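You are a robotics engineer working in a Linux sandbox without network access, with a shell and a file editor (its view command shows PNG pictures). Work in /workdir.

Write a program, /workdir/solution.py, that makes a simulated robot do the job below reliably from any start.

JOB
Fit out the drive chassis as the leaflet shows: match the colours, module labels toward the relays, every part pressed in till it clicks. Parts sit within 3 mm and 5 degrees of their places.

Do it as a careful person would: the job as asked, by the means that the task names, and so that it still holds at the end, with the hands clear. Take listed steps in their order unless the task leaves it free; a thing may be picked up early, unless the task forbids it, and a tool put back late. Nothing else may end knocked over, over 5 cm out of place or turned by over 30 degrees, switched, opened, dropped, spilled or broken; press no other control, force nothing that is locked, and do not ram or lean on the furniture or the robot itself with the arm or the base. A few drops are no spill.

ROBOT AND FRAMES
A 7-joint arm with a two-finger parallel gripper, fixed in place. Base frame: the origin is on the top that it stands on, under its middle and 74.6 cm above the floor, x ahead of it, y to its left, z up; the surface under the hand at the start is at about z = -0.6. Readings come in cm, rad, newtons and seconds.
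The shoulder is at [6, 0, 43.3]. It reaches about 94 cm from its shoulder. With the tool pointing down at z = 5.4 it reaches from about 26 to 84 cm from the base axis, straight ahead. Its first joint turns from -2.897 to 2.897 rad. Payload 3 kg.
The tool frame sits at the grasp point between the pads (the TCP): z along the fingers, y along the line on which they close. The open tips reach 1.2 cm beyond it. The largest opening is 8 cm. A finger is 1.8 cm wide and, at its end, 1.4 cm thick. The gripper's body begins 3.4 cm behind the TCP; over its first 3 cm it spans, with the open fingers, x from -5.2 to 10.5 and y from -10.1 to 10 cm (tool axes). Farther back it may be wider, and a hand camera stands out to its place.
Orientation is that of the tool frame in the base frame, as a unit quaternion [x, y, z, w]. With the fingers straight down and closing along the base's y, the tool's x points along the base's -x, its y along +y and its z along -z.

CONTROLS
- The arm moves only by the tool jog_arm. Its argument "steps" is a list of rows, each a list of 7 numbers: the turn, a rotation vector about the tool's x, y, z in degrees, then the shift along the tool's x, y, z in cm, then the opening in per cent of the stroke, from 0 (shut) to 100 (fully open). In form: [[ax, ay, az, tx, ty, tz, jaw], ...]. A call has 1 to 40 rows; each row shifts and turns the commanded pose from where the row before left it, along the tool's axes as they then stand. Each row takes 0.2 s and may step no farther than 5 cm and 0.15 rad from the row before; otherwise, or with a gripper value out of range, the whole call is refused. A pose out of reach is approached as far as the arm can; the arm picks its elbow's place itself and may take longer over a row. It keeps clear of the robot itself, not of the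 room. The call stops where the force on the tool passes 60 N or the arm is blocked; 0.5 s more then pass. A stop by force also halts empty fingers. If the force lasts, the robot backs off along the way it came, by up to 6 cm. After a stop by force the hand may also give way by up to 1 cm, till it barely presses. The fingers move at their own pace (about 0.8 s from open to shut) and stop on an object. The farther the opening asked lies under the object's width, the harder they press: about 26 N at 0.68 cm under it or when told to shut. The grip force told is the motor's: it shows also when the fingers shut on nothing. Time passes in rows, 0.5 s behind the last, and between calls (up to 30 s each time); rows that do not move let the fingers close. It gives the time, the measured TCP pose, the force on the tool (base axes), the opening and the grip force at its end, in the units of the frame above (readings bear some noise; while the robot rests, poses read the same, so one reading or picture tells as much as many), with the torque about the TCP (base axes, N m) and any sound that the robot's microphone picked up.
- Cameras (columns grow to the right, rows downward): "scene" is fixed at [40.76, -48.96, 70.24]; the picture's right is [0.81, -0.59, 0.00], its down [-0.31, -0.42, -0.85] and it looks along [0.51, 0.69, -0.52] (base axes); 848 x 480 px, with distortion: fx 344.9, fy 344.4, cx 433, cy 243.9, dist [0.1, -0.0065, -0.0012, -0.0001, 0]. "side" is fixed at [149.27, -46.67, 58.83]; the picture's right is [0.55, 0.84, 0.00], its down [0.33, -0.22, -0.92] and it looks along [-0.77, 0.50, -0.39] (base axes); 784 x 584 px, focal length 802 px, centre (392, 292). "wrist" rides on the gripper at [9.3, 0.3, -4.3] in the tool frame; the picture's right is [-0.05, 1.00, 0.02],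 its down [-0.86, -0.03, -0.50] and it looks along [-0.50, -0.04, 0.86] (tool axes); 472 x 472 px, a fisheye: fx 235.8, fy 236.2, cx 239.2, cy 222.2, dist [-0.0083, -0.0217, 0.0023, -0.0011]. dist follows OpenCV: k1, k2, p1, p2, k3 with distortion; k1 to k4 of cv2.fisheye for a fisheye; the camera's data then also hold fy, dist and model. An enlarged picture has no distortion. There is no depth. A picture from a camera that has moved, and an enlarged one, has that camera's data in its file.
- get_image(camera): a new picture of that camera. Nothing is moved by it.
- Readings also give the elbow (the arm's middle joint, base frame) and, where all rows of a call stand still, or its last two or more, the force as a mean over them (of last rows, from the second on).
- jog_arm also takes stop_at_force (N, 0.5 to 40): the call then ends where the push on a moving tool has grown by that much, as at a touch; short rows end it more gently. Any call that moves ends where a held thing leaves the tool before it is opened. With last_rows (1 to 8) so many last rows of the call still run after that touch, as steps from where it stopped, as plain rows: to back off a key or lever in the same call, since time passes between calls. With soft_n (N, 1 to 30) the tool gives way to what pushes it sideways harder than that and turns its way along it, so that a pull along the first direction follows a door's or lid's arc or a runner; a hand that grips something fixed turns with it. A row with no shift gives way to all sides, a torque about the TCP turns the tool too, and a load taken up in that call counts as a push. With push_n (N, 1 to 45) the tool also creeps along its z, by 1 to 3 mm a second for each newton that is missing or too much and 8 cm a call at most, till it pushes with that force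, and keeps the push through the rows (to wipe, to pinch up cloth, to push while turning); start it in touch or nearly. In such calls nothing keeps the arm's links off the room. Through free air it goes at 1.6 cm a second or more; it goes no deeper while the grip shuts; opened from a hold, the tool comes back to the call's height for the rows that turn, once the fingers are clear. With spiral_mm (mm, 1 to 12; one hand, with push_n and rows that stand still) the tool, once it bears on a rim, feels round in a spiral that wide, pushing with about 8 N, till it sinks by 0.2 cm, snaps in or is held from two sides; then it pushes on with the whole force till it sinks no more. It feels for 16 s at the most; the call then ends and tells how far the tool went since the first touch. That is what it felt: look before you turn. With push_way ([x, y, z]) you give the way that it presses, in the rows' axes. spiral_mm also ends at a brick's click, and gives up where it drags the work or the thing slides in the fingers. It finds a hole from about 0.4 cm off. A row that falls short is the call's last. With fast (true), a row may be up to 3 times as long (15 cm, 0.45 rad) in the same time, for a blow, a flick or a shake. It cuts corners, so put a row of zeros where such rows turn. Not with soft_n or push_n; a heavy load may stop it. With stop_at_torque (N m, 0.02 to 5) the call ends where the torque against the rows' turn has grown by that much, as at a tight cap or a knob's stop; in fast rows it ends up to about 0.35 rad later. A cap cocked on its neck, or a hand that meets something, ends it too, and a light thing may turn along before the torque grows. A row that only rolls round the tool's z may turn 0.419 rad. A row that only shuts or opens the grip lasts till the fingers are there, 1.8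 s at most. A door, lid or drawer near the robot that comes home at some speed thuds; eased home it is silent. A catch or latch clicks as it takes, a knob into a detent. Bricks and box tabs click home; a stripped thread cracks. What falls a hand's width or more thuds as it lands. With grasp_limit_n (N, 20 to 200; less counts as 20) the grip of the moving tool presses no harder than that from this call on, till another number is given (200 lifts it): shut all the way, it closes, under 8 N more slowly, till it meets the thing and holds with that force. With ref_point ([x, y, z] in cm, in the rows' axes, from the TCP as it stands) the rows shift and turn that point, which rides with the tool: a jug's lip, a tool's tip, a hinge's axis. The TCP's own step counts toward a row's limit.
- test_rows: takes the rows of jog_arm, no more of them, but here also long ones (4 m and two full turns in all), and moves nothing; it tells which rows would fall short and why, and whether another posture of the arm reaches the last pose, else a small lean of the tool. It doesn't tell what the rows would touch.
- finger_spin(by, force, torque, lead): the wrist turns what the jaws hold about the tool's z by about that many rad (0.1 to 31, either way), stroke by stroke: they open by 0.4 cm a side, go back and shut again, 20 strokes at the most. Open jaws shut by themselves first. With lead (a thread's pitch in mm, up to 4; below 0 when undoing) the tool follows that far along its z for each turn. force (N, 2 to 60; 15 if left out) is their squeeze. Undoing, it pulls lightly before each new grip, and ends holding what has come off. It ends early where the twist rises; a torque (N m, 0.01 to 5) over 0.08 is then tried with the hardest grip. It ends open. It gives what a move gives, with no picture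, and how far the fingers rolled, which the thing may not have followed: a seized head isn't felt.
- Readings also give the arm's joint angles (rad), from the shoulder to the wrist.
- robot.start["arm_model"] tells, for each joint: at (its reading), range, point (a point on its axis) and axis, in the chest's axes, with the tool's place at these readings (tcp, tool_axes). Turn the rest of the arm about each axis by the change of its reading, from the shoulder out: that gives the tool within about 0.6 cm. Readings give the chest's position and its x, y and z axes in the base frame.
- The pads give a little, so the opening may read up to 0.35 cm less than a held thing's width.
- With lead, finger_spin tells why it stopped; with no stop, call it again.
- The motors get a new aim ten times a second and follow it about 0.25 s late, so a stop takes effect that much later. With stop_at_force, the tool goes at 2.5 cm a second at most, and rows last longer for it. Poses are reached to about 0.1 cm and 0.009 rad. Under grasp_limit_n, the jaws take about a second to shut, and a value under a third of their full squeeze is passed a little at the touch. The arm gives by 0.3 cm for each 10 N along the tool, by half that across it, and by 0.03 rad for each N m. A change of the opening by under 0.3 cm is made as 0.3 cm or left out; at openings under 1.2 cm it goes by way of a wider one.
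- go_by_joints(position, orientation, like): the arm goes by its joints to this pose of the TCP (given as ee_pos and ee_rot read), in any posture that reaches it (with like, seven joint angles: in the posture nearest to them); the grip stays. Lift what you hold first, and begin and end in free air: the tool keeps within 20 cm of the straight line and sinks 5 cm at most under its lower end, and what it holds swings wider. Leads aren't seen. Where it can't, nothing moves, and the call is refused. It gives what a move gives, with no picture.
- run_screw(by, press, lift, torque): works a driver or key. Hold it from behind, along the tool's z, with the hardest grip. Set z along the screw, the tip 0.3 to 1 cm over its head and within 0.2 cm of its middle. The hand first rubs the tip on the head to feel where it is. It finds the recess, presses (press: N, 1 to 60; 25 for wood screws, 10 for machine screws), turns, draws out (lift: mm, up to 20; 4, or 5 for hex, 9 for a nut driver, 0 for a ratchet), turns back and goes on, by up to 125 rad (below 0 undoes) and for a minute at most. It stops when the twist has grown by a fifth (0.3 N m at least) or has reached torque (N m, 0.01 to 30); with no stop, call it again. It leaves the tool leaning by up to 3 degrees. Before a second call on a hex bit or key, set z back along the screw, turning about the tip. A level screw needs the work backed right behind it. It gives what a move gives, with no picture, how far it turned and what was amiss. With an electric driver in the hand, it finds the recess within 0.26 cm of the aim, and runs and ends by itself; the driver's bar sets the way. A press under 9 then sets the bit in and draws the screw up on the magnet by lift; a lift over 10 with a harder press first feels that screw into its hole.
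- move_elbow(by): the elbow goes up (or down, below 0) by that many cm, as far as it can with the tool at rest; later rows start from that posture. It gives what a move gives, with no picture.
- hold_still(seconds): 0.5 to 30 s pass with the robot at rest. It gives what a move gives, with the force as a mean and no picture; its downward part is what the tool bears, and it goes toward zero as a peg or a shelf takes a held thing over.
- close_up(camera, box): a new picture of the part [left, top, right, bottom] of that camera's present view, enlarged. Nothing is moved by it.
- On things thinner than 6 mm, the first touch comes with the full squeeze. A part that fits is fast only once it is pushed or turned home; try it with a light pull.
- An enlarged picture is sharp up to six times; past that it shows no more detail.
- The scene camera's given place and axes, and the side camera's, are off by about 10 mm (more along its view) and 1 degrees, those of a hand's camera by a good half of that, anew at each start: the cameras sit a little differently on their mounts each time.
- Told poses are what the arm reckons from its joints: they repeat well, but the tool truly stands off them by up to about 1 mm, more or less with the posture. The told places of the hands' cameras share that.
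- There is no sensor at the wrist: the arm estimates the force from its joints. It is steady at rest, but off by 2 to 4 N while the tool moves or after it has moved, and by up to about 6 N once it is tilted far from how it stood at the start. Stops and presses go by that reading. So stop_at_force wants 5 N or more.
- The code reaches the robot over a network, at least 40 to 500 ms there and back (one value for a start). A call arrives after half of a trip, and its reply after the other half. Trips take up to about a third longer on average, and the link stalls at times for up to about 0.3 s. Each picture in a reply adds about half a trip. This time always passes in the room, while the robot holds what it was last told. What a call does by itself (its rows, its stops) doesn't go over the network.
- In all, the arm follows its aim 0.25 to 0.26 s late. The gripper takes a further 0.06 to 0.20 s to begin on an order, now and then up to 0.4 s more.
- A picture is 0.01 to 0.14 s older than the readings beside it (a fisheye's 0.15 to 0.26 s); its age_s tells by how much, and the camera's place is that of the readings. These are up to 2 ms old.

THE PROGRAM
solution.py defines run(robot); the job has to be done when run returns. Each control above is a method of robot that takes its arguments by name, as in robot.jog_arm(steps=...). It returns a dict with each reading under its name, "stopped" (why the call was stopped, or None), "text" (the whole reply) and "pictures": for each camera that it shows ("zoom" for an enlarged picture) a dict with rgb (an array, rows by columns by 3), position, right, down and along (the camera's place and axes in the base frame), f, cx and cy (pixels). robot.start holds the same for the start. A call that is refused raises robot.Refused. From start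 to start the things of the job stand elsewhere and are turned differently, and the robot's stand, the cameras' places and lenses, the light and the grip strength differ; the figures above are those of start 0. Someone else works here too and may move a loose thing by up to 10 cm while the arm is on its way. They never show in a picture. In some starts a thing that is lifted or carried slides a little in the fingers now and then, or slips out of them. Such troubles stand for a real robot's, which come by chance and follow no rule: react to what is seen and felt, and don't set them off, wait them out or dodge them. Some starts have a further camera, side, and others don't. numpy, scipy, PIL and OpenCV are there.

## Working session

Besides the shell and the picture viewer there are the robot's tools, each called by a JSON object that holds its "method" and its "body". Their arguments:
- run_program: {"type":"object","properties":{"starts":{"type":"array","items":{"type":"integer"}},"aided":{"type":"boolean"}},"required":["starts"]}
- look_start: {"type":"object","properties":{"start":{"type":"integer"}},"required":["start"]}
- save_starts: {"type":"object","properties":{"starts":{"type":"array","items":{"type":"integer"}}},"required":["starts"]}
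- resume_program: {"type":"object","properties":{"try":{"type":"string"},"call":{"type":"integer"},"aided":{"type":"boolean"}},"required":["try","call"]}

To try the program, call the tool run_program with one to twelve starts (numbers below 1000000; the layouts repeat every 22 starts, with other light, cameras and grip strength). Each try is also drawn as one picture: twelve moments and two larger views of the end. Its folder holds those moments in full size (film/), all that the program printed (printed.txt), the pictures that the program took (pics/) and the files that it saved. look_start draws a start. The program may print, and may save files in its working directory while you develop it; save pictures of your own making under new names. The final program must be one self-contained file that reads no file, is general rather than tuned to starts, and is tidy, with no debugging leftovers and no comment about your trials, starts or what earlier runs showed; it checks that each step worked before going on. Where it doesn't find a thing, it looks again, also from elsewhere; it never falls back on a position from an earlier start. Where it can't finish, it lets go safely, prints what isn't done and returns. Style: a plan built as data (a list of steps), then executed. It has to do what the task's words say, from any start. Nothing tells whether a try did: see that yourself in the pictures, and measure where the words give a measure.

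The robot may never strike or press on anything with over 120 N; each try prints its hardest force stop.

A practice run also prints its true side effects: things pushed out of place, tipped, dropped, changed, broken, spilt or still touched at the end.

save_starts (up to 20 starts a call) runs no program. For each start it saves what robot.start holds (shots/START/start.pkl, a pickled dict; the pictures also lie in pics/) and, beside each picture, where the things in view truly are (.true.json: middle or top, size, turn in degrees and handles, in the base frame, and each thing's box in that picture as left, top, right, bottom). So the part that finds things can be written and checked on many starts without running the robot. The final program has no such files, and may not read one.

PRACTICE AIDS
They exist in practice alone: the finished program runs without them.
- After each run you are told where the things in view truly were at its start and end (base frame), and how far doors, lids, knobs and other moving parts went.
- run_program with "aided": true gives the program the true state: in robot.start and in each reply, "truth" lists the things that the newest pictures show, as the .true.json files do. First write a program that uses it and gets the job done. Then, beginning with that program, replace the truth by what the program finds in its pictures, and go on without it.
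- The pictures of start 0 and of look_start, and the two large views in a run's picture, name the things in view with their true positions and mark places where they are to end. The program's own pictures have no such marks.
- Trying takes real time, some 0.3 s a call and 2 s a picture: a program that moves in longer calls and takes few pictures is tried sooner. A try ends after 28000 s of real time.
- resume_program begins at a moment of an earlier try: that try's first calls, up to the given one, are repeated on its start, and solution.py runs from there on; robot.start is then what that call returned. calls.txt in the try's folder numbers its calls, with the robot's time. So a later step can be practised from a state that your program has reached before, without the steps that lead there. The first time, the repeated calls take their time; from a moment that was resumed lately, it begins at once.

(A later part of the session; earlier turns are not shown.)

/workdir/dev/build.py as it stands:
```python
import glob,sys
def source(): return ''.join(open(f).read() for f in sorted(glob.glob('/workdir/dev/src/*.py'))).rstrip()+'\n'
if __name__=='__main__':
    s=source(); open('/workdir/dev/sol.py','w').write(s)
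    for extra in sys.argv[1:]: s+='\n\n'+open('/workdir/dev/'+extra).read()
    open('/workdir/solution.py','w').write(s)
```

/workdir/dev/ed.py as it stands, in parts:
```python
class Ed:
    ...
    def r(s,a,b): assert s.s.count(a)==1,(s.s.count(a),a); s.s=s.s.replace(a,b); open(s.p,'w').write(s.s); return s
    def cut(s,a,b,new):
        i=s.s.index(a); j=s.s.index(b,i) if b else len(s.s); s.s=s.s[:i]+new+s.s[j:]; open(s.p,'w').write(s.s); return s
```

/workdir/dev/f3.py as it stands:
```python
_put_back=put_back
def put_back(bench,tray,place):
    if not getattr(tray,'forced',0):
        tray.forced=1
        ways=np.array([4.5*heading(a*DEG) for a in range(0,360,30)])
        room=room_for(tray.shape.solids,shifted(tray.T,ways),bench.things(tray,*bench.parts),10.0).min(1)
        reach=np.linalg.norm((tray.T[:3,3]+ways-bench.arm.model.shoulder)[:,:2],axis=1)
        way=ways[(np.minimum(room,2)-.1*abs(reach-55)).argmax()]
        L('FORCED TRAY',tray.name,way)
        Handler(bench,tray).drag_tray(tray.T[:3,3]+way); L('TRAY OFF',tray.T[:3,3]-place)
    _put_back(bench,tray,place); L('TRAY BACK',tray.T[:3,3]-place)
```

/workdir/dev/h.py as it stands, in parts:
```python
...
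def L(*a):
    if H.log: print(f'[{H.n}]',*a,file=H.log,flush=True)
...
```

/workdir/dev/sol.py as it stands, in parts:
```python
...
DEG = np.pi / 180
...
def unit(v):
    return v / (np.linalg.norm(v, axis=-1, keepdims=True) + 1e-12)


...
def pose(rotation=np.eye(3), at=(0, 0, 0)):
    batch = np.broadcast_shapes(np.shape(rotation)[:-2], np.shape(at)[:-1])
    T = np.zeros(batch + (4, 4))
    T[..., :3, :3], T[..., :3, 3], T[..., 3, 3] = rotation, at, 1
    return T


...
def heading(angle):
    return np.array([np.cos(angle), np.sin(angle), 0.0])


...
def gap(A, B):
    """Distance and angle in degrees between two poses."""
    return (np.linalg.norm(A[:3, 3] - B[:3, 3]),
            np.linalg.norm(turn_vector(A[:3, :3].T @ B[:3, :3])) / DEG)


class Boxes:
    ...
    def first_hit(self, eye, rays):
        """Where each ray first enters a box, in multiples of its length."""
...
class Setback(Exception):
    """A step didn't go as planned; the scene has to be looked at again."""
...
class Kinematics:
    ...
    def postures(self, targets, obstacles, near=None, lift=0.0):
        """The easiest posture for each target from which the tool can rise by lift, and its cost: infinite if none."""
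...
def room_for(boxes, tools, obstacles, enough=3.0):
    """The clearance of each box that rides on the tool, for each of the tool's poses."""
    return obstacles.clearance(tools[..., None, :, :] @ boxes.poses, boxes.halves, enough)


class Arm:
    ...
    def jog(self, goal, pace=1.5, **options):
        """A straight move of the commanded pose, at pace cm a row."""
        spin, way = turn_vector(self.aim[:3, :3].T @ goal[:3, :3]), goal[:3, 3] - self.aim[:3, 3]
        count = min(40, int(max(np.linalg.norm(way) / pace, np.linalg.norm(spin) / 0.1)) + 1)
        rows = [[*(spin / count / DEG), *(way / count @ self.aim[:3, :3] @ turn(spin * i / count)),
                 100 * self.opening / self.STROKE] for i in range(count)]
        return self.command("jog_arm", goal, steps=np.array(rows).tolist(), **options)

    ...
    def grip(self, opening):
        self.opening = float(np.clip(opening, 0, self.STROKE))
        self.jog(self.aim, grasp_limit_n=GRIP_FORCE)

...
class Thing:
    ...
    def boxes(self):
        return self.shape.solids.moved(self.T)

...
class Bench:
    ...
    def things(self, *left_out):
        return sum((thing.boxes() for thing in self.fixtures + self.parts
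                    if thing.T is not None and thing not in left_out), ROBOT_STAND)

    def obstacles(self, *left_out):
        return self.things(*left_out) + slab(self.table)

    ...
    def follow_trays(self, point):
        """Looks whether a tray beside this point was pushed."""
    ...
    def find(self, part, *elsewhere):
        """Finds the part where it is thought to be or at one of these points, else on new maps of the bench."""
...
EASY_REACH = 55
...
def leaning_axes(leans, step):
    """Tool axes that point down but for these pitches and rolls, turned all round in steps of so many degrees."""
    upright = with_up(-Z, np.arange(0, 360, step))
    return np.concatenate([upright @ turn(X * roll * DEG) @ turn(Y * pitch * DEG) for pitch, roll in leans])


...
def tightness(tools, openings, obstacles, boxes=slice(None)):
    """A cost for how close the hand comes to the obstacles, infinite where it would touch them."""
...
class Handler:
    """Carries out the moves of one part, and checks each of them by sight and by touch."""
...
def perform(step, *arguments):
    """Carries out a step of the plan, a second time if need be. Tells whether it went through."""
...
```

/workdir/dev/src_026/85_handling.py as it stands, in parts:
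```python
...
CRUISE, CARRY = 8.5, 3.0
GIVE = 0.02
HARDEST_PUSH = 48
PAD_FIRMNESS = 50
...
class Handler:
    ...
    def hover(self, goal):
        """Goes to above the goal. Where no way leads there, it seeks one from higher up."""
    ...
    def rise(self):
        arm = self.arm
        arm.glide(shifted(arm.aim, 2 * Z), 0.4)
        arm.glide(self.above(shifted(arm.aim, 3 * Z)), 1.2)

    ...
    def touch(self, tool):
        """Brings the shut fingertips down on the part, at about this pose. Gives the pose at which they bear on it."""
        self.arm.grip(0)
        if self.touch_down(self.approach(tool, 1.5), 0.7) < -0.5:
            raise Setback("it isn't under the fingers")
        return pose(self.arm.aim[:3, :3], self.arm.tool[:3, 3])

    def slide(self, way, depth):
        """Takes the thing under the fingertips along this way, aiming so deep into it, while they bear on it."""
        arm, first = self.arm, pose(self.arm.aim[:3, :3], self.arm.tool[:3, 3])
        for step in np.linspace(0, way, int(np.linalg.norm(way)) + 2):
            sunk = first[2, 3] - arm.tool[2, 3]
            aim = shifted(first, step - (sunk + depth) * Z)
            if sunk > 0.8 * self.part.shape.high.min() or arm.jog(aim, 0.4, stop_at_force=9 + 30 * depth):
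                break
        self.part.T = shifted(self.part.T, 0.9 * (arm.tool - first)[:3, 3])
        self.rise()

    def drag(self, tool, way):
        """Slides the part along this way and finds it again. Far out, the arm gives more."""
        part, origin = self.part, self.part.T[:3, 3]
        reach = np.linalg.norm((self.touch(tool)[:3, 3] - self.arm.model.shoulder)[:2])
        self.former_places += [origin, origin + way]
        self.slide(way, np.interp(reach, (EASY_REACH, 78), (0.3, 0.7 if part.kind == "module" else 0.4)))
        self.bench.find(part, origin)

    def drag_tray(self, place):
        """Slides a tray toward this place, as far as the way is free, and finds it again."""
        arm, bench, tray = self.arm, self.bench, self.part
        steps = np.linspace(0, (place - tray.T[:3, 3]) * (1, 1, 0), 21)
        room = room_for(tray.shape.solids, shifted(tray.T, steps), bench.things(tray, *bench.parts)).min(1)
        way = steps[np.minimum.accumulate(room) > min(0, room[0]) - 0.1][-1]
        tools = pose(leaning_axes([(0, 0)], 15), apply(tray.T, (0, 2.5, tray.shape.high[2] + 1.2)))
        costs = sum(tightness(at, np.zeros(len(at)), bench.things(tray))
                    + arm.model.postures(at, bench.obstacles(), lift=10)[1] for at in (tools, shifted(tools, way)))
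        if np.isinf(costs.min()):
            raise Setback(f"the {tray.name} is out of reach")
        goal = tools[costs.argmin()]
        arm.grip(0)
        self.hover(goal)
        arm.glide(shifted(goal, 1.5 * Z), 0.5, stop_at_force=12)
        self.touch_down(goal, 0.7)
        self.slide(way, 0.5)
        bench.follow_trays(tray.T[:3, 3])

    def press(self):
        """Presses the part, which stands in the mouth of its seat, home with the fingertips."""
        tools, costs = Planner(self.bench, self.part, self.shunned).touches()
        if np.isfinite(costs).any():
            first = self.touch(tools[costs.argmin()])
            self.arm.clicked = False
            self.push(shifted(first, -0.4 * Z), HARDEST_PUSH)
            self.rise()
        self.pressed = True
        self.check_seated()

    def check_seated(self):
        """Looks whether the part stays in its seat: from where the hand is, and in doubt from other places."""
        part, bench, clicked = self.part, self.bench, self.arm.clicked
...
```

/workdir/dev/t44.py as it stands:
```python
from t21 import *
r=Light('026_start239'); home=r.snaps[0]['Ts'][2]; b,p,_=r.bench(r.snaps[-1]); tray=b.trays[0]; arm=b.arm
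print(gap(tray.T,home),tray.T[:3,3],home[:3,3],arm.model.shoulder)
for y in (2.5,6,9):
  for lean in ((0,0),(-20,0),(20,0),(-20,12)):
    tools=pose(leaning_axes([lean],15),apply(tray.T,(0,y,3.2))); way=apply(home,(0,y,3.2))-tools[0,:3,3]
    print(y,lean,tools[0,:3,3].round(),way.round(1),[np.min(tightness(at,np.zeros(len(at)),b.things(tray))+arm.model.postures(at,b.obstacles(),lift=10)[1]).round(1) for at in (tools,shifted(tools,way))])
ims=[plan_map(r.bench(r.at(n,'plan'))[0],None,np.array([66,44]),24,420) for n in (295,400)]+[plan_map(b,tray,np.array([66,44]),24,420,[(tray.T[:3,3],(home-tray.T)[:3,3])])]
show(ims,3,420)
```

```bash
cd /workdir/dev && export OMP_NUM_THREADS=1 OPENBLAS_NUM_THREADS=1 && python3 t44.py; cat t21.py; W=170 ./lg 026_start239 280 460 'truth|sight|refit' | grep -v '   \. ' | head -50
```

```text
(np.float64(6.155340007256251), np.float64(12.853109087403752)) [61.837 52.511 -0.272] [67.7   50.638 -0.29 ] [ 6.01   0.001 43.28 ]
2.5 (0, 0) [64. 51.  3.] [ 6.2 -1.4 -0. ] [np.float64(1.0), np.float64(inf)]
2.5 (-20, 0) [64. 51.  3.] [ 6.2 -1.4 -0. ] [np.float64(0.2), np.float64(0.4)]
2.5 (20, 0) [64. 51.  3.] [ 6.2 -1.4 -0. ] [np.float64(0.2), np.float64(0.4)]
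2.5 (-20, 12) [64. 51.  3.] [ 6.2 -1.4 -0. ] [np.float64(0.2), np.float64(0.4)]
6 (0, 0) [66. 48.  3.] [ 6.7 -0.8 -0. ] [np.float64(1.4), np.float64(inf)]
6 (-20, 0) [66. 48.  3.] [ 6.7 -0.8 -0. ] [np.float64(0.2), np.float64(1.3)]
6 (20, 0) [66. 48.  3.] [ 6.7 -0.8 -0. ] [np.float64(0.2), np.float64(1.3)]
6 (-20, 12) [66. 48.  3.] [ 6.7 -0.8 -0. ] [np.float64(0.3), np.float64(0.9)]
9 (0, 0) [68. 46.  3.] [ 7.  -0.2 -0. ] [np.float64(2.1), np.float64(inf)]
9 (-20, 0) [68. 46.  3.] [ 7.  -0.2 -0. ] [np.float64(0.3), np.float64(inf)]
9 (20, 0) [68. 46.  3.] [ 7.  -0.2 -0. ] [np.float64(0.2), np.float64(inf)]
9 (-20, 12) [68. 46.  3.] [ 7.  -0.2 -0. ] [np.float64(0.3), np.float64(2.1)]
from D import *
class Light(Run):
    def __init__(s,nm): s.start=unpack(pickle.load(open(f'/workdir/runs/{nm}/replies.pkl','rb'))[1]); s.snaps=[dict(x,views=[]) for x in loadall(f'/workdir/runs/{nm}/snaps.pkl')]; s.shapes={}
if __name__=='__main__':
  for a in sys.argv[1:]:
    run,k,n=a.split(':'); r=Light(f'{run}_start{k}'); b,p,_=r.bench(r.at(int(n),'plan')); arm=b.arm; pl=Planner(b,p); g=pl.picks(); aw=g.costs.min(initial=16); d=aw>4 and pl.drag(aw); m=None if d else pl.choose(g)
    h=Handler(b,p)
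    for goal in [d[0]] if d else [p.T@m.grip.tools,m.T@m.grip.tools]:
        above=h.above(shifted(goal,5*Z)); q0,c0=arm.model.postures(goal[None],b.obstacles(p),arm.joints,0)
        q,c=arm.model.postures(goal[None],b.obstacles(p),arm.joints,(above-goal)[2,3]); q2,ok=arm.model.solve(above[None],q[0],3)
        rt=arm.route(above,q2[0],b.things()+slab(b.table+CRUISE))
        print(a,p.name,'drag' if d else '',goal[:3,3].round(),'lift',(above-goal)[2,3].round(1),c0.round(1),c.round(1),ok,rt and len(rt),q0[0].round(1),arm.joints.round(1))
[280] . jog 2 [39.16 41.61 5.04] F [ 1. -0. -1.] w 6.2 24 
[281] . jog 17 7 [39.15 41.71 3.7 ] F [ 0. -1. 2.] w 6.2 24 stopped in row 15: touch
[282] . jog 1 [39.15 41.71 3.69] F [ 1. -1. 1.] w 7.39 0 
[282] let go at [38.95 41.55 2.73] up[-0. -0. 1.] in holder [ 2.38 -21.47 -1.68] click False
[283] . jog 5 [39.13 41.65 5.7 ] F [ 1. -1. 1.] w 7.39 0 
[284] . jog 5 [39.14 41.57 11.2 ] F [ 1. -1. 1.] w 7.39 0 
[284] DRAG white module 16.0 ('[77.84 39.84 5.33] up[-0.33 0.21 -0.92]', array([-9., 0., 0.]))
[285] . jog 1 [39.15 41.55 11.18] F [0. 1. 0.] w 0.0 2 
[286] . go_ 0 [39.14 41.53 12.76] F [0. 1. 1.] w 0.0 2 
[287] . go_ 0 [53.26 43.99 11.5 ] F [-0. 1. 0.] w 0.0 2 
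[288] . go_ 0 [66.7 43.02 11.18] F [ 1. 0. -1.] w 0.0 2 
[289] . go_ 0 [77.75 39.89 11.75] F [3. 2. 0.] w 0.0 2 
[290] . hol 0 [77.73 39.91 11.75] F [3. 2. 0.] w 0.0 3 
[292] . jog 10 12 [77.68 39.91 6.99] F [-0. -0. 1.] w 0.0 3 
[294] . jog 1 [77.66 39.87 6.79] F [ 2. -1. -0.] w 0.0 3 
[295] . jog 19 7 [77.75 39.98 5.41] F [ 2. -0. 1.] w 0.0 3 stopped in row 16: touch
[296] . jog 2 30.0 [77.78 40. 5.39] F [-1. -2. 11.] w 0.0 2 
[297] . jog 3 30.0 [77.09 39.97 5.4 ] F [ 8. -1. 9.] w 0.0 2 
[298] . jog 3 30.0 [76.16 40.01 5.41] F [ 7. -0. 9.] w 0.0 3 
[299] . jog 3 30.0 [75.26 39.92 5.42] F [ 9. -0. 8.] w 0.0 2 
[300] . jog 3 30.0 [74.34 39.95 5.44] F [ 8. -1. 7.] w 0.0 3 
[301] . jog 3 30.0 [73.5 40. 5.43] F [ 7. -0. 10.] w 0.0 3 
[302] . jog 3 30.0 [72.59 39.96 5.45] F [ 8. -1. 10.] w 0.0 3 
[303] . jog 3 30.0 [71.74 39.96 5.45] F [9. 0. 9.] w 0.0 3 
[304] . jog 3 30.0 [70.82 39.99 5.45] F [ 7. -0. 11.] w 0.0 2 
[305] . jog 3 30.0 [69.88 39.96 5.45] F [ 8. 1. 12.] w 0.0 3 
[306] . jog 3 30.0 [69.06 39.96 5.45] F [ 9. 0. 12.] w 0.0 3 
[307] . jog 6 [68.56 39.95 6.69] F [3. 1. 2.] w 0.0 2 
[308] . jog 5 [68.65 39.86 11.71] F [0. 1. 0.] w 0.0 2 
[309] . go_ 0 [66.84 43.41 19.48] F [ 1. -0. 1.] w 0.0 3 
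[310] . hol 0 [66.85 43.41 19.48] F [ 1. -0. 1.] w 0.0 3 
[312] . go_ 0 [67.22 44.46 18.54] F [0. 1. 1.] w 0.0 3 
[313] . go_ 0 [67.7 45.31 17.79] F [1. 0. 2.] w 0.0 2 
[314] . go_ 0 [68.11 46.02 16.93] F [ 0. -1. 1.] w 0.0 2 
[315] . hol 0 [68.11 46.03 16.95] F [ 0. -1. 1.] w 0.0 3 
[317] . go_ 0 [60.23 56.29 16.99] F [2. 1. 1.] w 0.0 2 
[318] . hol 0 [60.23 56.3 17. ] F [1. 1. 1.] w 0.0 3 
[319] SETBACK the module tray isn't where it was
[320] . go_ 0 [70.94 21.32 31.91] F [2. 1. 0.] w 0.0 3 
[321] . go_ 0 [58.06 -9.27 44.25] F [2. 2. 1.] w 0.0 3 
[322] . hol 0 [58.04 -9.25 44.24] F [1. 2. 1.] w 0.0 3 
[326] . go_ 0 [55.04 19.74 44.28] F [-1. 0. 1.] w 0.0 3 
[327] . hol 0 [55.05 19.72 44.28] F [-1. 1. 1.] w 0.0 2 
[331] . go_ 0 [37.05 42.8 44.28] F [-0. -0. 1.] w 0.0 3 
[332] . hol 0 [37.13 42.73 44.29] F [-0. -1. 1.] w 0.0 3 
[336] . go_ 0 [ 9.83 52.66 44.22] F [0. 2. 3.] w 0.0 3 
[337] . hol 0 [ 9.82 52.66 44.22] F [0. 2. 3.] w 0.0 3 
[341] . go_ 0 [14.06 54.05 42.08] F [1. 1. 0.] w 0.0 2 
[342] . go_ 0 [17.73 53.4 41.89] F [ 2. -1. 1.] w 0.0 3 
[343] . go_ 0 [20.3 50.47 43.3 ] F [ 2. -1. -1.] w 0.0 3 
```

View /workdir/pics/m1.png

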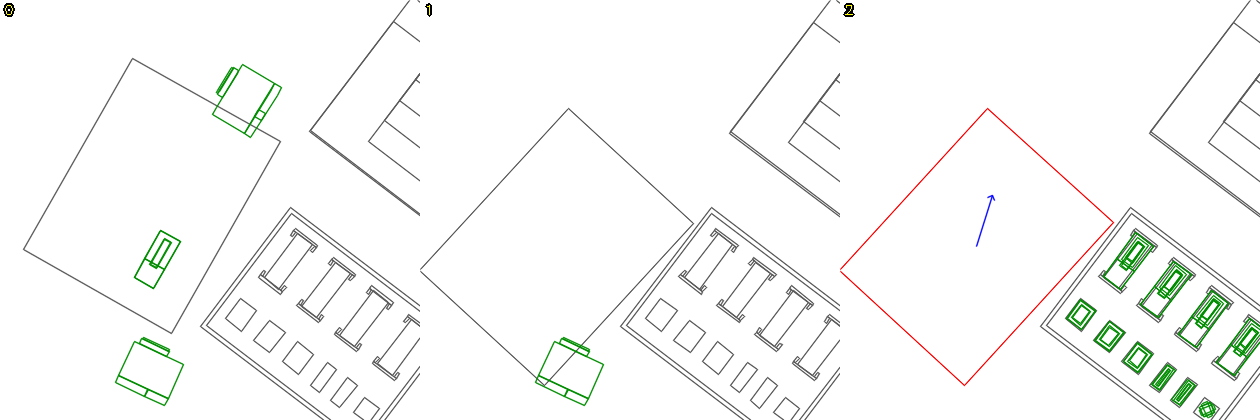

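```bash
cd /workdir/dev && ls /workdir/runs | grep -E "^02[56]" | tr '\n' ' '; for r in 025_start194 025_start203; do grep -n -A26 'FORCED TRAY' /workdir/runs/$r/log.txt | grep -v truth | grep -E 'jog|TRAY' | cut -c1-130 | head -16; done; grep -H 'TRAY' /workdir/runs/025*/log.txt | cut -c15-120
```

```text
025_start193 025_start194 025_start199 025_start203 025_start204 025_start205 025_start207 025_start208 025_start211 025_start212 025_start214 025_start220 026_start215 026_start216 026_start218 026_start219 026_start221 026_start222 026_start223 026_start228 026_start231 026_start232 026_start239 026_start242 1764:[1342] FORCED TRAY module tray [0.  4.5 0. ]
1765-[1343]    . jog 1 [52.32 32.34 16.24] F [-2.  0. -0.] w 0.0 8 
1769-[1347]    . jog 15 12 [56.6   9.26  4.17] F [-1.  1.  1.] w 0.0 8 
1770-[1348]    . jog 19 7 [56.62  9.28  2.79] F [-1.  1.  2.] w 0.0 8 stopped in row 15: touch
1771-[1349]    . jog 2 24.0 [56.61  9.28  2.78] F [-7. -0. 15.] w 0.0 8 
1772-[1350]    . jog 3 24.0 [56.67  9.53  2.76] F [-2.  1.  1.] w 0.0 8 stopped in row 3: touch
1773-[1351]    . jog 6 [56.64  9.49  4.69] F [ 0. -0.  1.] w 0.0 7 
1774-[1352]    . jog 6 [56.61  9.46 11.18] F [-1.  0. -1.] w 0.0 8 
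1782-[1361] TRAY OFF [0.   0.02 0.02]
1783-[1361] TRAY BACK [0.   0.02 0.02]
1784:[1361] FORCED TRAY plug tray [ 2.25 -3.9   0.  ]
1785-[1362]    . jog 1 [51.17  9.83 16.24] F [-1. -2.  0.] w 0.0 8 
1788-[1365]    . jog 14 12 [21.16 56.54  4.36] F [-1. -0.  1.] w 0.0 8 
1789-[1366]    . jog 19 7 [21.15 56.51  2.77] F [-1. -0.  2.] w 0.0 8 stopped in row 17: touch
1790-[1367]    . jog 2 24.0 [21.15 56.52  2.77] F [-3. -6. 14.] w 0.0 8 
1791-[1368]    . jog 3 24.0 [21.35 56.18  2.79] F [-8.  6.  8.] w 0.0 7 
1595:[1150] FORCED TRAY module tray [ 3.9  -2.25  0.  ]
1596-[1151]    . jog 1 [47.24 25.33 16.3 ] F [-2.  0.  0.] w 0.0 34 
1599-[1154]    . jog 15 12 [54.62 -1.71  4.15] F [ 1. -1.  1.] w 0.0 35 
1600-[1155]    . jog 19 7 [54.49 -1.69  2.64] F [-2. -1.  0.] w 0.0 34 stopped in row 15: touch
1601-[1156]    . jog 2 24.0 [54.5  -1.69  2.63] F [-9.  1. 15.] w 0.0 35 
1602-[1157]    . jog 3 24.0 [54.72 -1.79  2.67] F [-2.  0. -0.] w 0.0 34 stopped in row 3: touch
1603-[1158]    . jog 6 [54.75 -1.79  4.58] F [-2.  1.  0.] w 0.0 35 
1604-[1159]    . jog 5 [54.72 -1.79 10.56] F [-1.  0. -0.] w 0.0 34 
1612-[1168] TRAY OFF [-0.   -0.03  0.02]
1613-[1168] TRAY BACK [-0.   -0.03  0.02]
1614:[1168] FORCED TRAY plug tray [-3.9   2.25  0.  ]
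1615-[1169]    . jog 1 [51.96 -1.52 16.32] F [-2.  1.  2.] w 0.0 35 
1618-[1172]    . jog 14 12 [44.83 46.55  4.16] F [-1. -0.  1.] w 0.0 35 
1619-[1173]    . jog 19 7 [44.83 46.55  2.63] F [-1. -0. -0.] w 0.0 35 stopped in row 18: touch
1620-[1174]    . jog 2 24.0 [44.84 46.56  2.63] F [-5. -4. 11.] w 0.0 35 
1621-[1175]    . jog 3 24.0 [44.53 46.83  2.63] F [ 4. -6.  9.] w 0.0 35 
025_start193/log.txt:[1290] FORCED TRAY module tray [3.9  2.25 0.  ]
025_start193/log.txt:[1312] TRAY OFF [3.86 2.19 0.02]
025_start193/log.txt:[1334] TRAY BACK [0.08 0.06 0.04]
025_start193/log.txt:[1334] FORCED TRAY plug tray [-0.  -4.5  0. ]
025_start193/log.txt:[1356] TRAY OFF [-0.08 -4.36  0.03]
025_start193/log.txt:[1378] TRAY BACK [ 0.23 -0.32  0.01]
025_start194/log.txt:[1342] FORCED TRAY module tray [0.  4.5 0. ]
025_start194/log.txt:[1361] TRAY OFF [0.   0.02 0.02]
025_start194/log.txt:[1361] TRAY BACK [0.   0.02 0.02]
025_start194/log.txt:[1361] FORCED TRAY plug tray [ 2.25 -3.9   0.  ]
025_start194/log.txt:[1426] TRAY OFF [0.01 0.01 0.05]
025_start194/log.txt:[1426] TRAY BACK [0.01 0.01 0.05]
025_start199/log.txt:[1350] FORCED TRAY module tray [0.  4.5 0. ]
025_start199/log.txt:[1372] TRAY OFF [-0.02  4.32 -0.01]
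025_start199/log.txt:[1394] TRAY BACK [0.11 0.13 0.02]
025_start199/log.txt:[1394] FORCED TRAY plug tray [-4.5  0.   0. ]
025_start199/log.txt:[1418] TRAY OFF [-4.38  0.1   0.02]
025_start199/log.txt:[1440] TRAY BACK [-0.04  0.11  0.01]
025_start203/log.txt:[1150] FORCED TRAY module tray [ 3.9  -2.25  0.  ]
025_start203/log.txt:[1168] TRAY OFF [-0.   -0.03  0.02]
025_start203/log.txt:[1168] TRAY BACK [-0.   -0.03  0.02]
025_start203/log.txt:[1168] FORCED TRAY plug tray [-3.9   2.25  0.  ]
025_start203/log.txt:[1233] TRAY OFF [-0.03 -0.08  0.02]
025_start203/log.txt:[1233] TRAY BACK [-0.03 -0.08  0.02]
025_start204/log.txt:[1201] FORCED TRAY module tray [ 2.25 -3.9   0.  ]
025_start204/log.txt:[1220] TRAY OFF [ 0.22 -0.23  0.03]
025_start204/log.txt:[1220] TRAY BACK [ 0.22 -0.23  0.03]
025_start204/log.txt:[1220] FORCED TRAY plug tray [-3.9   2.25  0.  ]
025_start204/log.txt:[1284] TRAY OFF [-0.03 -0.01  0.04]
025_start204/log.txt:[1284] TRAY BACK [-0.03 -0.01  0.04]
025_start205/log.txt:[1137] FORCED TRAY module tray [3.9  2.25 0.  ]
025_start205/log.txt:[1155] TRAY OFF [0.36 0.08 0.02]
025_start205/log.txt:[1155] TRAY BACK [0.36 0.08 0.02]
025_start205/log.txt:[1155] FORCED TRAY plug tray [ 2.25 -3.9   0.  ]
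025_start205/log.txt:[1220] TRAY OFF [ 0.59 -0.44  0.01]
025_start205/log.txt:[1220] TRAY BACK [ 0.59 -0.44  0.01]
025_start207/log.txt:[1165] FORCED TRAY module tray [ 2.25 -3.9   0.  ]
025_start207/log.txt:[1188] TRAY OFF [ 1.97 -3.33  0.04]
025_start207/log.txt:[1209] TRAY BACK [ 0.61 -0.66  0.05]
025_start207/log.txt:[1209] FORCED TRAY plug tray [-3.9   2.25  0.  ]
025_start207/log.txt:[1231] TRAY OFF [-3.63  2.07  0.04]
025_start207/log.txt:[1361] TRAY BACK [-1.77  1.67  0.05]
025_start208/log.txt:[1102] FORCED TRAY module tray [ 3.9  -2.25  0.  ]
025_start208/log.txt:[1124] TRAY OFF [ 3.78 -1.72  0.02]
025_start208/log.txt:[1147] TRAY BACK [0.19 0.02 0.01]
025_start208/log.txt:[1147] FORCED TRAY plug tray [-2.25  3.9   0.  ]
025_start208/log.txt:[1169] TRAY OFF [-1.93  3.07  0.03]
025_start208/log.txt:[1190] TRAY BACK [-0.27  0.74  0.03]
025_start211/log.txt:[1231] FORCED TRAY module tray [3.9  2.25 0.  ]
025_start211/log.txt:[1253] TRAY OFF [3.91 2.01 0.02]
025_start211/log.txt:[1275] TRAY BACK [ 0.15 -0.01  0.01]
025_start211/log.txt:[1275] FORCED TRAY plug tray [0.  4.5 0. ]
025_start211/log.txt:[1297] TRAY OFF [0.22 3.79 0.02]
025_start211/log.txt:[1318] TRAY BACK [0.02 0.69 0.02]
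025_start212/log.txt:[1203] FORCED TRAY module tray [4.5 0.  0. ]
025_start212/log.txt:[1225] TRAY OFF [4.46 0.05 0.04]
025_start212/log.txt:[1247] TRAY BACK [0.15 0.02 0.03]
025_start212/log.txt:[1247] FORCED TRAY plug tray [-2.25 -3.9   0.  ]
025_start212/log.txt:[1269] TRAY OFF [-2.14 -3.67  0.04]
025_start212/log.txt:[1291] TRAY BACK [-0.14 -0.07  0.02]
025_start214/log.txt:[1937] FORCED TRAY module tray [ 2.25 -3.9   0.  ]
025_start214/log.txt:[1957] TRAY OFF [ 0.02 -0.    0.02]
025_start214/log.txt:[1957] TRAY BACK [ 0.02 -0.    0.02]
025_start214/log.txt:[1957] FORCED TRAY plug tray [-0.  -4.5  0. ]
025_start214/log.txt:[2022] TRAY OFF [0.   0.03 0.03]
025_start214/log.txt:[2022] TRAY BACK [0.   0.03 0.03]
025_start220/log.txt:[1730] FORCED TRAY module tray [4.5 0.  0. ]
025_start220/log.txt:[1799] TRAY OFF [3.97 0.29 0.01]
025_start220/log.txt:[1845] FORCED TRAY plug tray [-0.  -4.5  0. ]
025_start220/log.txt:[1869] TRAY OFF [ 0.07 -4.27  0.01]
025_start220/log.txt:[1891] TRAY BACK [ 0.05 -0.45  0.01]
```

```bash
cd /workdir/dev; cat a23.py; sed -n 366,397p src/70_scene.py; grep -n -A22 "^def hand_boxes" src/*.py | cut -d- -f3- | head -30
```

```text
import re,sys,glob,numpy as np
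for r in sorted(sum((glob.glob(f'/workdir/runs/{p}_start*') for p in sys.argv[1:]),[])):
    first={}; last={}; when={}
    for l in open(r+'/log.txt'):
        m=re.match(r'\[(\d+)\] +truth (.*?chassis.*?) \((.*?)\) (\S+) (\S+)',l)
        if not m: continue
        p=np.r_[np.array(m[3].split(','),float)[:2],float(m[4])]; first.setdefault(m[2],p); last[m[2]]=p
        if np.linalg.norm((p-first[m[2]])*(1,1,.4))>.8: when.setdefault(m[2],m[1])
    for k in when:
        d=last[k]-first[k]; print(r[-12:],'L%d'%(int(r[-3:])%22),k,when[k],np.hypot(*d[:2]).round(1),d[2])
        views = self.look_over(self.chassis)
        for part in self.parts:
            if part.seated:
                T, score = self.fit_part(part, part.T, views, REACHES[2:5])
                if not (score > 0.6 and part.at_seat(T)):
                    part.seated = self.inspect(part, part.T[:3, 3]) and part.at_seat(part.T)

    def search(self, part, count, lost_at=None):
        return any(self.inspect(part, point) for point in self.spots(part, count, lost_at))

    def find(self, part, *elsewhere):
        """Finds the part where it is thought to be or at one of these points, else on new maps of the bench."""
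        lost_at = None if part.T is None else part.T[:3, 3]
        if lost_at is not None:
            self.follow_trays(lost_at)
            if any(self.inspect(part, point) for point in (lost_at, *elsewhere)):
                return
        for stations, count in ((SURVEY, 5), (WIDER_SURVEY, 8)):
            self.resurvey(stations)
            if self.search(part, count, lost_at):
                return
        raise Setback("it wasn't found")

    def map_bench(self):
        """Maps the colours of the first overview, and how far each cell is from the edge of the mat."""
        self.map_colours(self.overview)
        mat = cv2.erode((self.colour_map("mat", 1.3)[0] > 0.6).astype(np.uint8), np.ones((5, 5)))
        outline = max(cv2.findContours(mat, cv2.RETR_EXTERNAL, cv2.CHAIN_APPROX_SIMPLE)[0], key=cv2.contourArea)
        mat = cv2.fillConvexPoly(np.zeros_like(mat), cv2.convexHull(outline), 1)
        self.from_edge = CELL * cv2.distanceTransform(mat, cv2.DIST_L2, 5)


src/20_shapes.py:112:def hand_boxes(opening):
    """Three boxes for each finger, two for the body, then what stands out of it; in the tool frame."""
    hand, inner = Shape(1.0, 1.0), opening / 2
    for side in (-1, 1):
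        hand.solid(1.8, (side * inner, side * (inner + 1.4)), (-0.7, 1.2))
        hand.solids += Boxes(pose(turn(X * side * 30 * DEG), (0, side * (inner + 1.55), -1.35)), (0.9, 0.35, 1.18))
        hand.solid(2.1, (side * (inner + 1.1), side * (inner + 2.6)), (-3.4, -2.1))
    hand.solid(4.2, 20.2, (-5.5, -3.4))
    hand.solid(5.8, 20.2, (-12.5, -5.5))
    hand.solid((-5.25, -2.9), 3.1, (-8.0, -4.4))
    hand.solid(8.8, 8.8, (-27, -10.5))
    hand.solid((0, 9), (-9, 0), (-16, -11))
    camera = Boxes([pose(turn(Y * -34 * DEG), (9.25, 0, -6.4)), pose(turn(Y * -25 * DEG), (5.7, 0, -8.1))],
                   [(1.2, 1.25, 1.2), (3.3, 0.6, 0.6)])
    return hand.solids + camera
```

```bash
cd /workdir/dev && grep -l "it has moved\|doesn't lie where" /workdir/runs/02[0-6]*/log.txt | wc -l; grep -H "isn't where it was" /workdir/runs/0[12]*/log.txt | grep SETBACK | cut -c15-110 | head -30
```

```text
31
011_start119/log.txt:[719] SETBACK the yellow module isn't where it was
020_start167/log.txt:[1523] SETBACK the chassis isn't where it was
024_start217/log.txt:[320] SETBACK the module tray isn't where it was
025_start194/log.txt:[1383] SETBACK the plug tray isn't where it was
025_start203/log.txt:[1190] SETBACK the plug tray isn't where it was
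025_start204/log.txt:[1242] SETBACK the plug tray isn't where it was
025_start205/log.txt:[1177] SETBACK the plug tray isn't where it was
025_start207/log.txt:[1253] SETBACK the plug tray isn't where it was
025_start207/log.txt:[1318] SETBACK the plug tray isn't where it was
025_start214/log.txt:[799] SETBACK the yellow module isn't where it was
025_start214/log.txt:[807] SETBACK the yellow module isn't where it was
025_start214/log.txt:[892] SETBACK the yellow module isn't where it was
025_start214/log.txt:[900] SETBACK the yellow module isn't where it was
025_start214/log.txt:[987] SETBACK the yellow module isn't where it was
025_start214/log.txt:[994] SETBACK the yellow module isn't where it was
025_start214/log.txt:[1078] SETBACK the yellow module isn't where it was
025_start214/log.txt:[1087] SETBACK the yellow module isn't where it was
025_start214/log.txt:[1170] SETBACK the yellow module isn't where it was
025_start214/log.txt:[1177] SETBACK the yellow module isn't where it was
025_start214/log.txt:[1979] SETBACK the plug tray isn't where it was
025_start220/log.txt:[1757] SETBACK the module tray isn't where it was
026_start239/log.txt:[319] SETBACK the module tray isn't where it was
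```

```bash
cd /workdir/dev && export OMP_NUM_THREADS=1 OPENBLAS_NUM_THREADS=1 && cat ed.py && cat > e1.py <<'EOF'
from ed import *
e=Ed('85')
e.cut('    def slide(self, way, depth):','    def press(self):','''    def drag(self, tool, way):
        """Slides the part along this way under the fingertips, and finds it again. Far out, the arm gives more."""
        arm, part, origin = self.arm, self.part, self.part.T[:3, 3]
        first = self.touch(tool)
        reach = np.linalg.norm((first[:3, 3] - arm.model.shoulder)[:2])
        depth = np.interp(reach, (EASY_REACH, 78), (0.3, 0.7 if part.kind == "module" else 0.4))
        self.former_places += [origin, origin + way]
        for step in np.linspace(0, way, int(np.linalg.norm(way)) + 2):
            sunk = first[2, 3] - arm.tool[2, 3]
            aim = shifted(first, step - (sunk + depth) * Z)
            if sunk > 0.8 * part.shape.high.min() or arm.jog(aim, 0.4, stop_at_force=9 + 30 * depth):
                break
        part.T = shifted(part.T, 0.9 * (arm.tool - first)[:3, 3])
        self.rise()
        self.bench.find(part, origin)

    def push_tray(self, place):
        """Pushes a tray by its side toward this place, as far as the way is free, and finds it again."""
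        arm, bench, tray = self.arm, self.bench, self.part
        steps = np.linspace(0, (place - tray.T[:3, 3]) * (1, 1, 0), 21)
        room = room_for(tray.shape.solids, shifted(tray.T, steps), bench.things(tray, *bench.parts)).min(1)
        way, onward = steps[np.minimum.accumulate(room) > min(0, room[0]) - 0.1][-1], unit(steps[-1])
        behind = tray.T[:3, 3] + Z - 30 * onward
        side = behind + tray.boxes().first_hit(behind, onward[None])[0] * onward
        tools = pose(leaning_axes([(0, 0), (-20, 0), (20, 0)], 15), side + Z - (RUN_UP + 1.4) * onward)
        costs = tightness(tools, np.zeros(len(tools)), bench.obstacles())
        for at in (shifted(tools, step) for step in np.linspace(0, way + RUN_UP * onward, 4)):
            costs += tightness(at, np.zeros(len(at)), bench.obstacles(tray))
            costs += arm.model.postures(at, bench.obstacles(), lift=10)[1]
        if np.isinf(costs.min()):
            raise Setback(f"the {tray.name} is out of reach")
        goal = tools[costs.argmin()]
        arm.grip(0)
        self.hover(goal)
        if not arm.jog(goal, 0.3, stop_at_force=8):
            arm.jog(shifted(goal, way + RUN_UP * onward), 0.3, stop_at_force=20)
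            tray.T = shifted(tray.T, max(0, (arm.tool - goal)[:3, 3] @ onward - RUN_UP) * onward)
            arm.jog(shifted(arm.aim, -onward), 0.3)
        self.rise()
        bench.follow_trays(tray.T[:3, 3])

''')
e.r('GIVE = 0.02\n','RUN_UP = 1.6\nGIVE = 0.02\n')
Ed('90').r('drag_tray','push_tray')
EOF
python3 e1.py && sed -i 's/drag_tray/push_tray/' f3.py && grep -n "def press" -B3 -A2 src/85_handling.py && python3 lint.py; cat D.py
```

```text
class Ed:
    def __init__(s,p): import glob; s.p=glob.glob('/workdir/dev/src/'+p+'*')[0] if p[0].isdigit() else p; s.s=open(s.p).read()
    def r(s,a,b): assert s.s.count(a)==1,(s.s.count(a),a); s.s=s.s.replace(a,b); open(s.p,'w').write(s.s); return s
    def cut(s,a,b,new):
        i=s.s.index(a); j=s.s.index(b,i) if b else len(s.s); s.s=s.s[:i]+new+s.s[j:]; open(s.p,'w').write(s.s); return s
268-        self.rise()
269-        bench.follow_trays(tray.T[:3, 3])
270-
271:    def press(self):
272-        """Presses the part, which stands in the mouth of its seat, home with the fingertips."""
273-        tools, costs = Planner(self.bench, self.part, self.shunned).touches()
once: ['__add__', 'run']
undefined set()
src/10_geometry.py []
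src/20_shapes.py []
src/30_view.py []
src/40_arm.py []
src/50_fixtures.py []
src/60_parts.py []
src/70_scene.py []
src/80_planning.py []
src/85_handling.py []
src/90_job.py []
from S import *
from rp import *
class Run:
    def __init__(s,name):
        s.name=name; s.R,s.snaps=pickle.load(open(name,'rb')) if name.endswith('.pkl') else (replies(name),loadall(f'/workdir/runs/{name}/snaps.pkl')); s.start=unpack(s.R[0][1]); s.shapes={}
    def at(s,n,label=None): return [x for x in s.snaps if x['n']<=n and (label is None or x['label']==label)][-1]
    def view(s,d):
        v=View.__new__(View); v.__dict__.update(d); v.hand=Boxes(*d['hand']); v.rgb=list(unpack(s.R[d['n']][1])['pictures'].values())[0]['rgb']; return v
    def bench(s,x):
        b=Bench(Arm(s)); b.resize(x['scale']/b.scale); b.parts=kit(b.chassis,MODULE_COLOURS,FUSE_COLOURS); a=b.arm
        a.tool=a.aim=x['tool']; a.joints=x['joints']; a.width=x['width']; a.mount_error=x['mount']; a.joint_errors=x.get('je',np.zeros(7))
        for p in b.parts: p.shape=s.shapes.setdefault(p.kind,part_shape(b.scale,p.kind))
        for t,T,k in zip(b.fixtures+b.parts,x['Ts'],x['seated']): t.T=T; t.seated=k
        b.palette=Palette.__new__(Palette); vars(b.palette).update(x['palette']); b.from_edge=s.snaps[0]['edge']
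        return b,(b.fixtures+b.parts)[x['i']],[s.view(d) for d in x['views']]
    def truth(s,n,thing,T):
        t=s.R[n][1].get('truth') or []; t=[x for x in (t.get('things',[]) if isinstance(t,dict) else t) if thing.kind in x['name']]
        return min(t,key=lambda x:np.linalg.norm(x['centre']-T[:3,3]),default=None)
def show(ims,cols=4,w=380,labels=None): montage(ims,'/workdir/pics/m1.png',cols,w,labels)
def plan_map(b,p,c,half=20,px=500,marks=()):
    im=np.full((px,px,3),255,np.uint8); k=px/2/half
    U=lambda q:np.round(np.c_[px/2-(q[:,1]-c[1])*k,px/2-(q[:,0]-c[0])*k]).astype(np.int32)
    cs=np.array(list(itertools.product((-1,1),repeat=3)))
    for t,bx in [(None,ROBOT_STAND)]+[(t,t.boxes()) for t in b.fixtures+b.parts if t.T is not None]:
        for T,h in zip(bx.poses,bx.halves): cv2.polylines(im,[cv2.convexHull(U(apply(T,cs*h)))],True,(0,0,255) if t is p else (0,140,0) if t in b.parts else (90,90,90),1,cv2.LINE_AA)
    for a,w in marks: cv2.arrowedLine(im,*map(tuple,U(np.array([a,a+w])).tolist()),(255,0,0),1,cv2.LINE_AA)
    return im
```

```bash
cd /workdir/dev && export OMP_NUM_THREADS=1 OPENBLAS_NUM_THREADS=1 && cat > f4.py <<'EOF'
def forced(bench,tray,place):
    L('TRAY FIRST',tray.T[:3,3]-place); perform(put_back,bench,tray,place); L('TRAY THEN',tray.T[:3,3]-place)
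    ways=np.array([5.5*heading(a*DEG) for a in range(0,360,30)])
    room=room_for(tray.shape.solids,shifted(tray.T,ways),bench.things(tray,*bench.parts),10.0).min(1)
    reach=np.linalg.norm((tray.T[:3,3]+ways-bench.arm.model.shoulder)[:,:2],axis=1)
    for i in (-np.minimum(room,2)+.1*abs(reach-50)).argsort()[:5]:
        try:
            first=tray.T; L('FORCED TRAY',tray.name,ways[i]); Handler(bench,tray).push_tray(tray.T[:3,3]+ways[i]); L('TRAY OFF',tray.T[:3,3]-first[:3,3],gap(tray.T,first)); break
        except Setback: pass
    perform(put_back,bench,tray,place); L('TRAY BACK',tray.T[:3,3]-place,gap(tray.T,first))
_plan_for=plan_for
def plan_for(parts,trays):
    steps=_plan_for(parts,trays)
    far=np.linalg.norm(trays[0].T[:2,3])>80
    return steps[:32 if far else 15]+[(forced,t,t.T[:3,3]) for t in trays[:1]]+[(withdraw,)]
EOF
python3 build.py h.py f4.py
```

```text
(no output)
```

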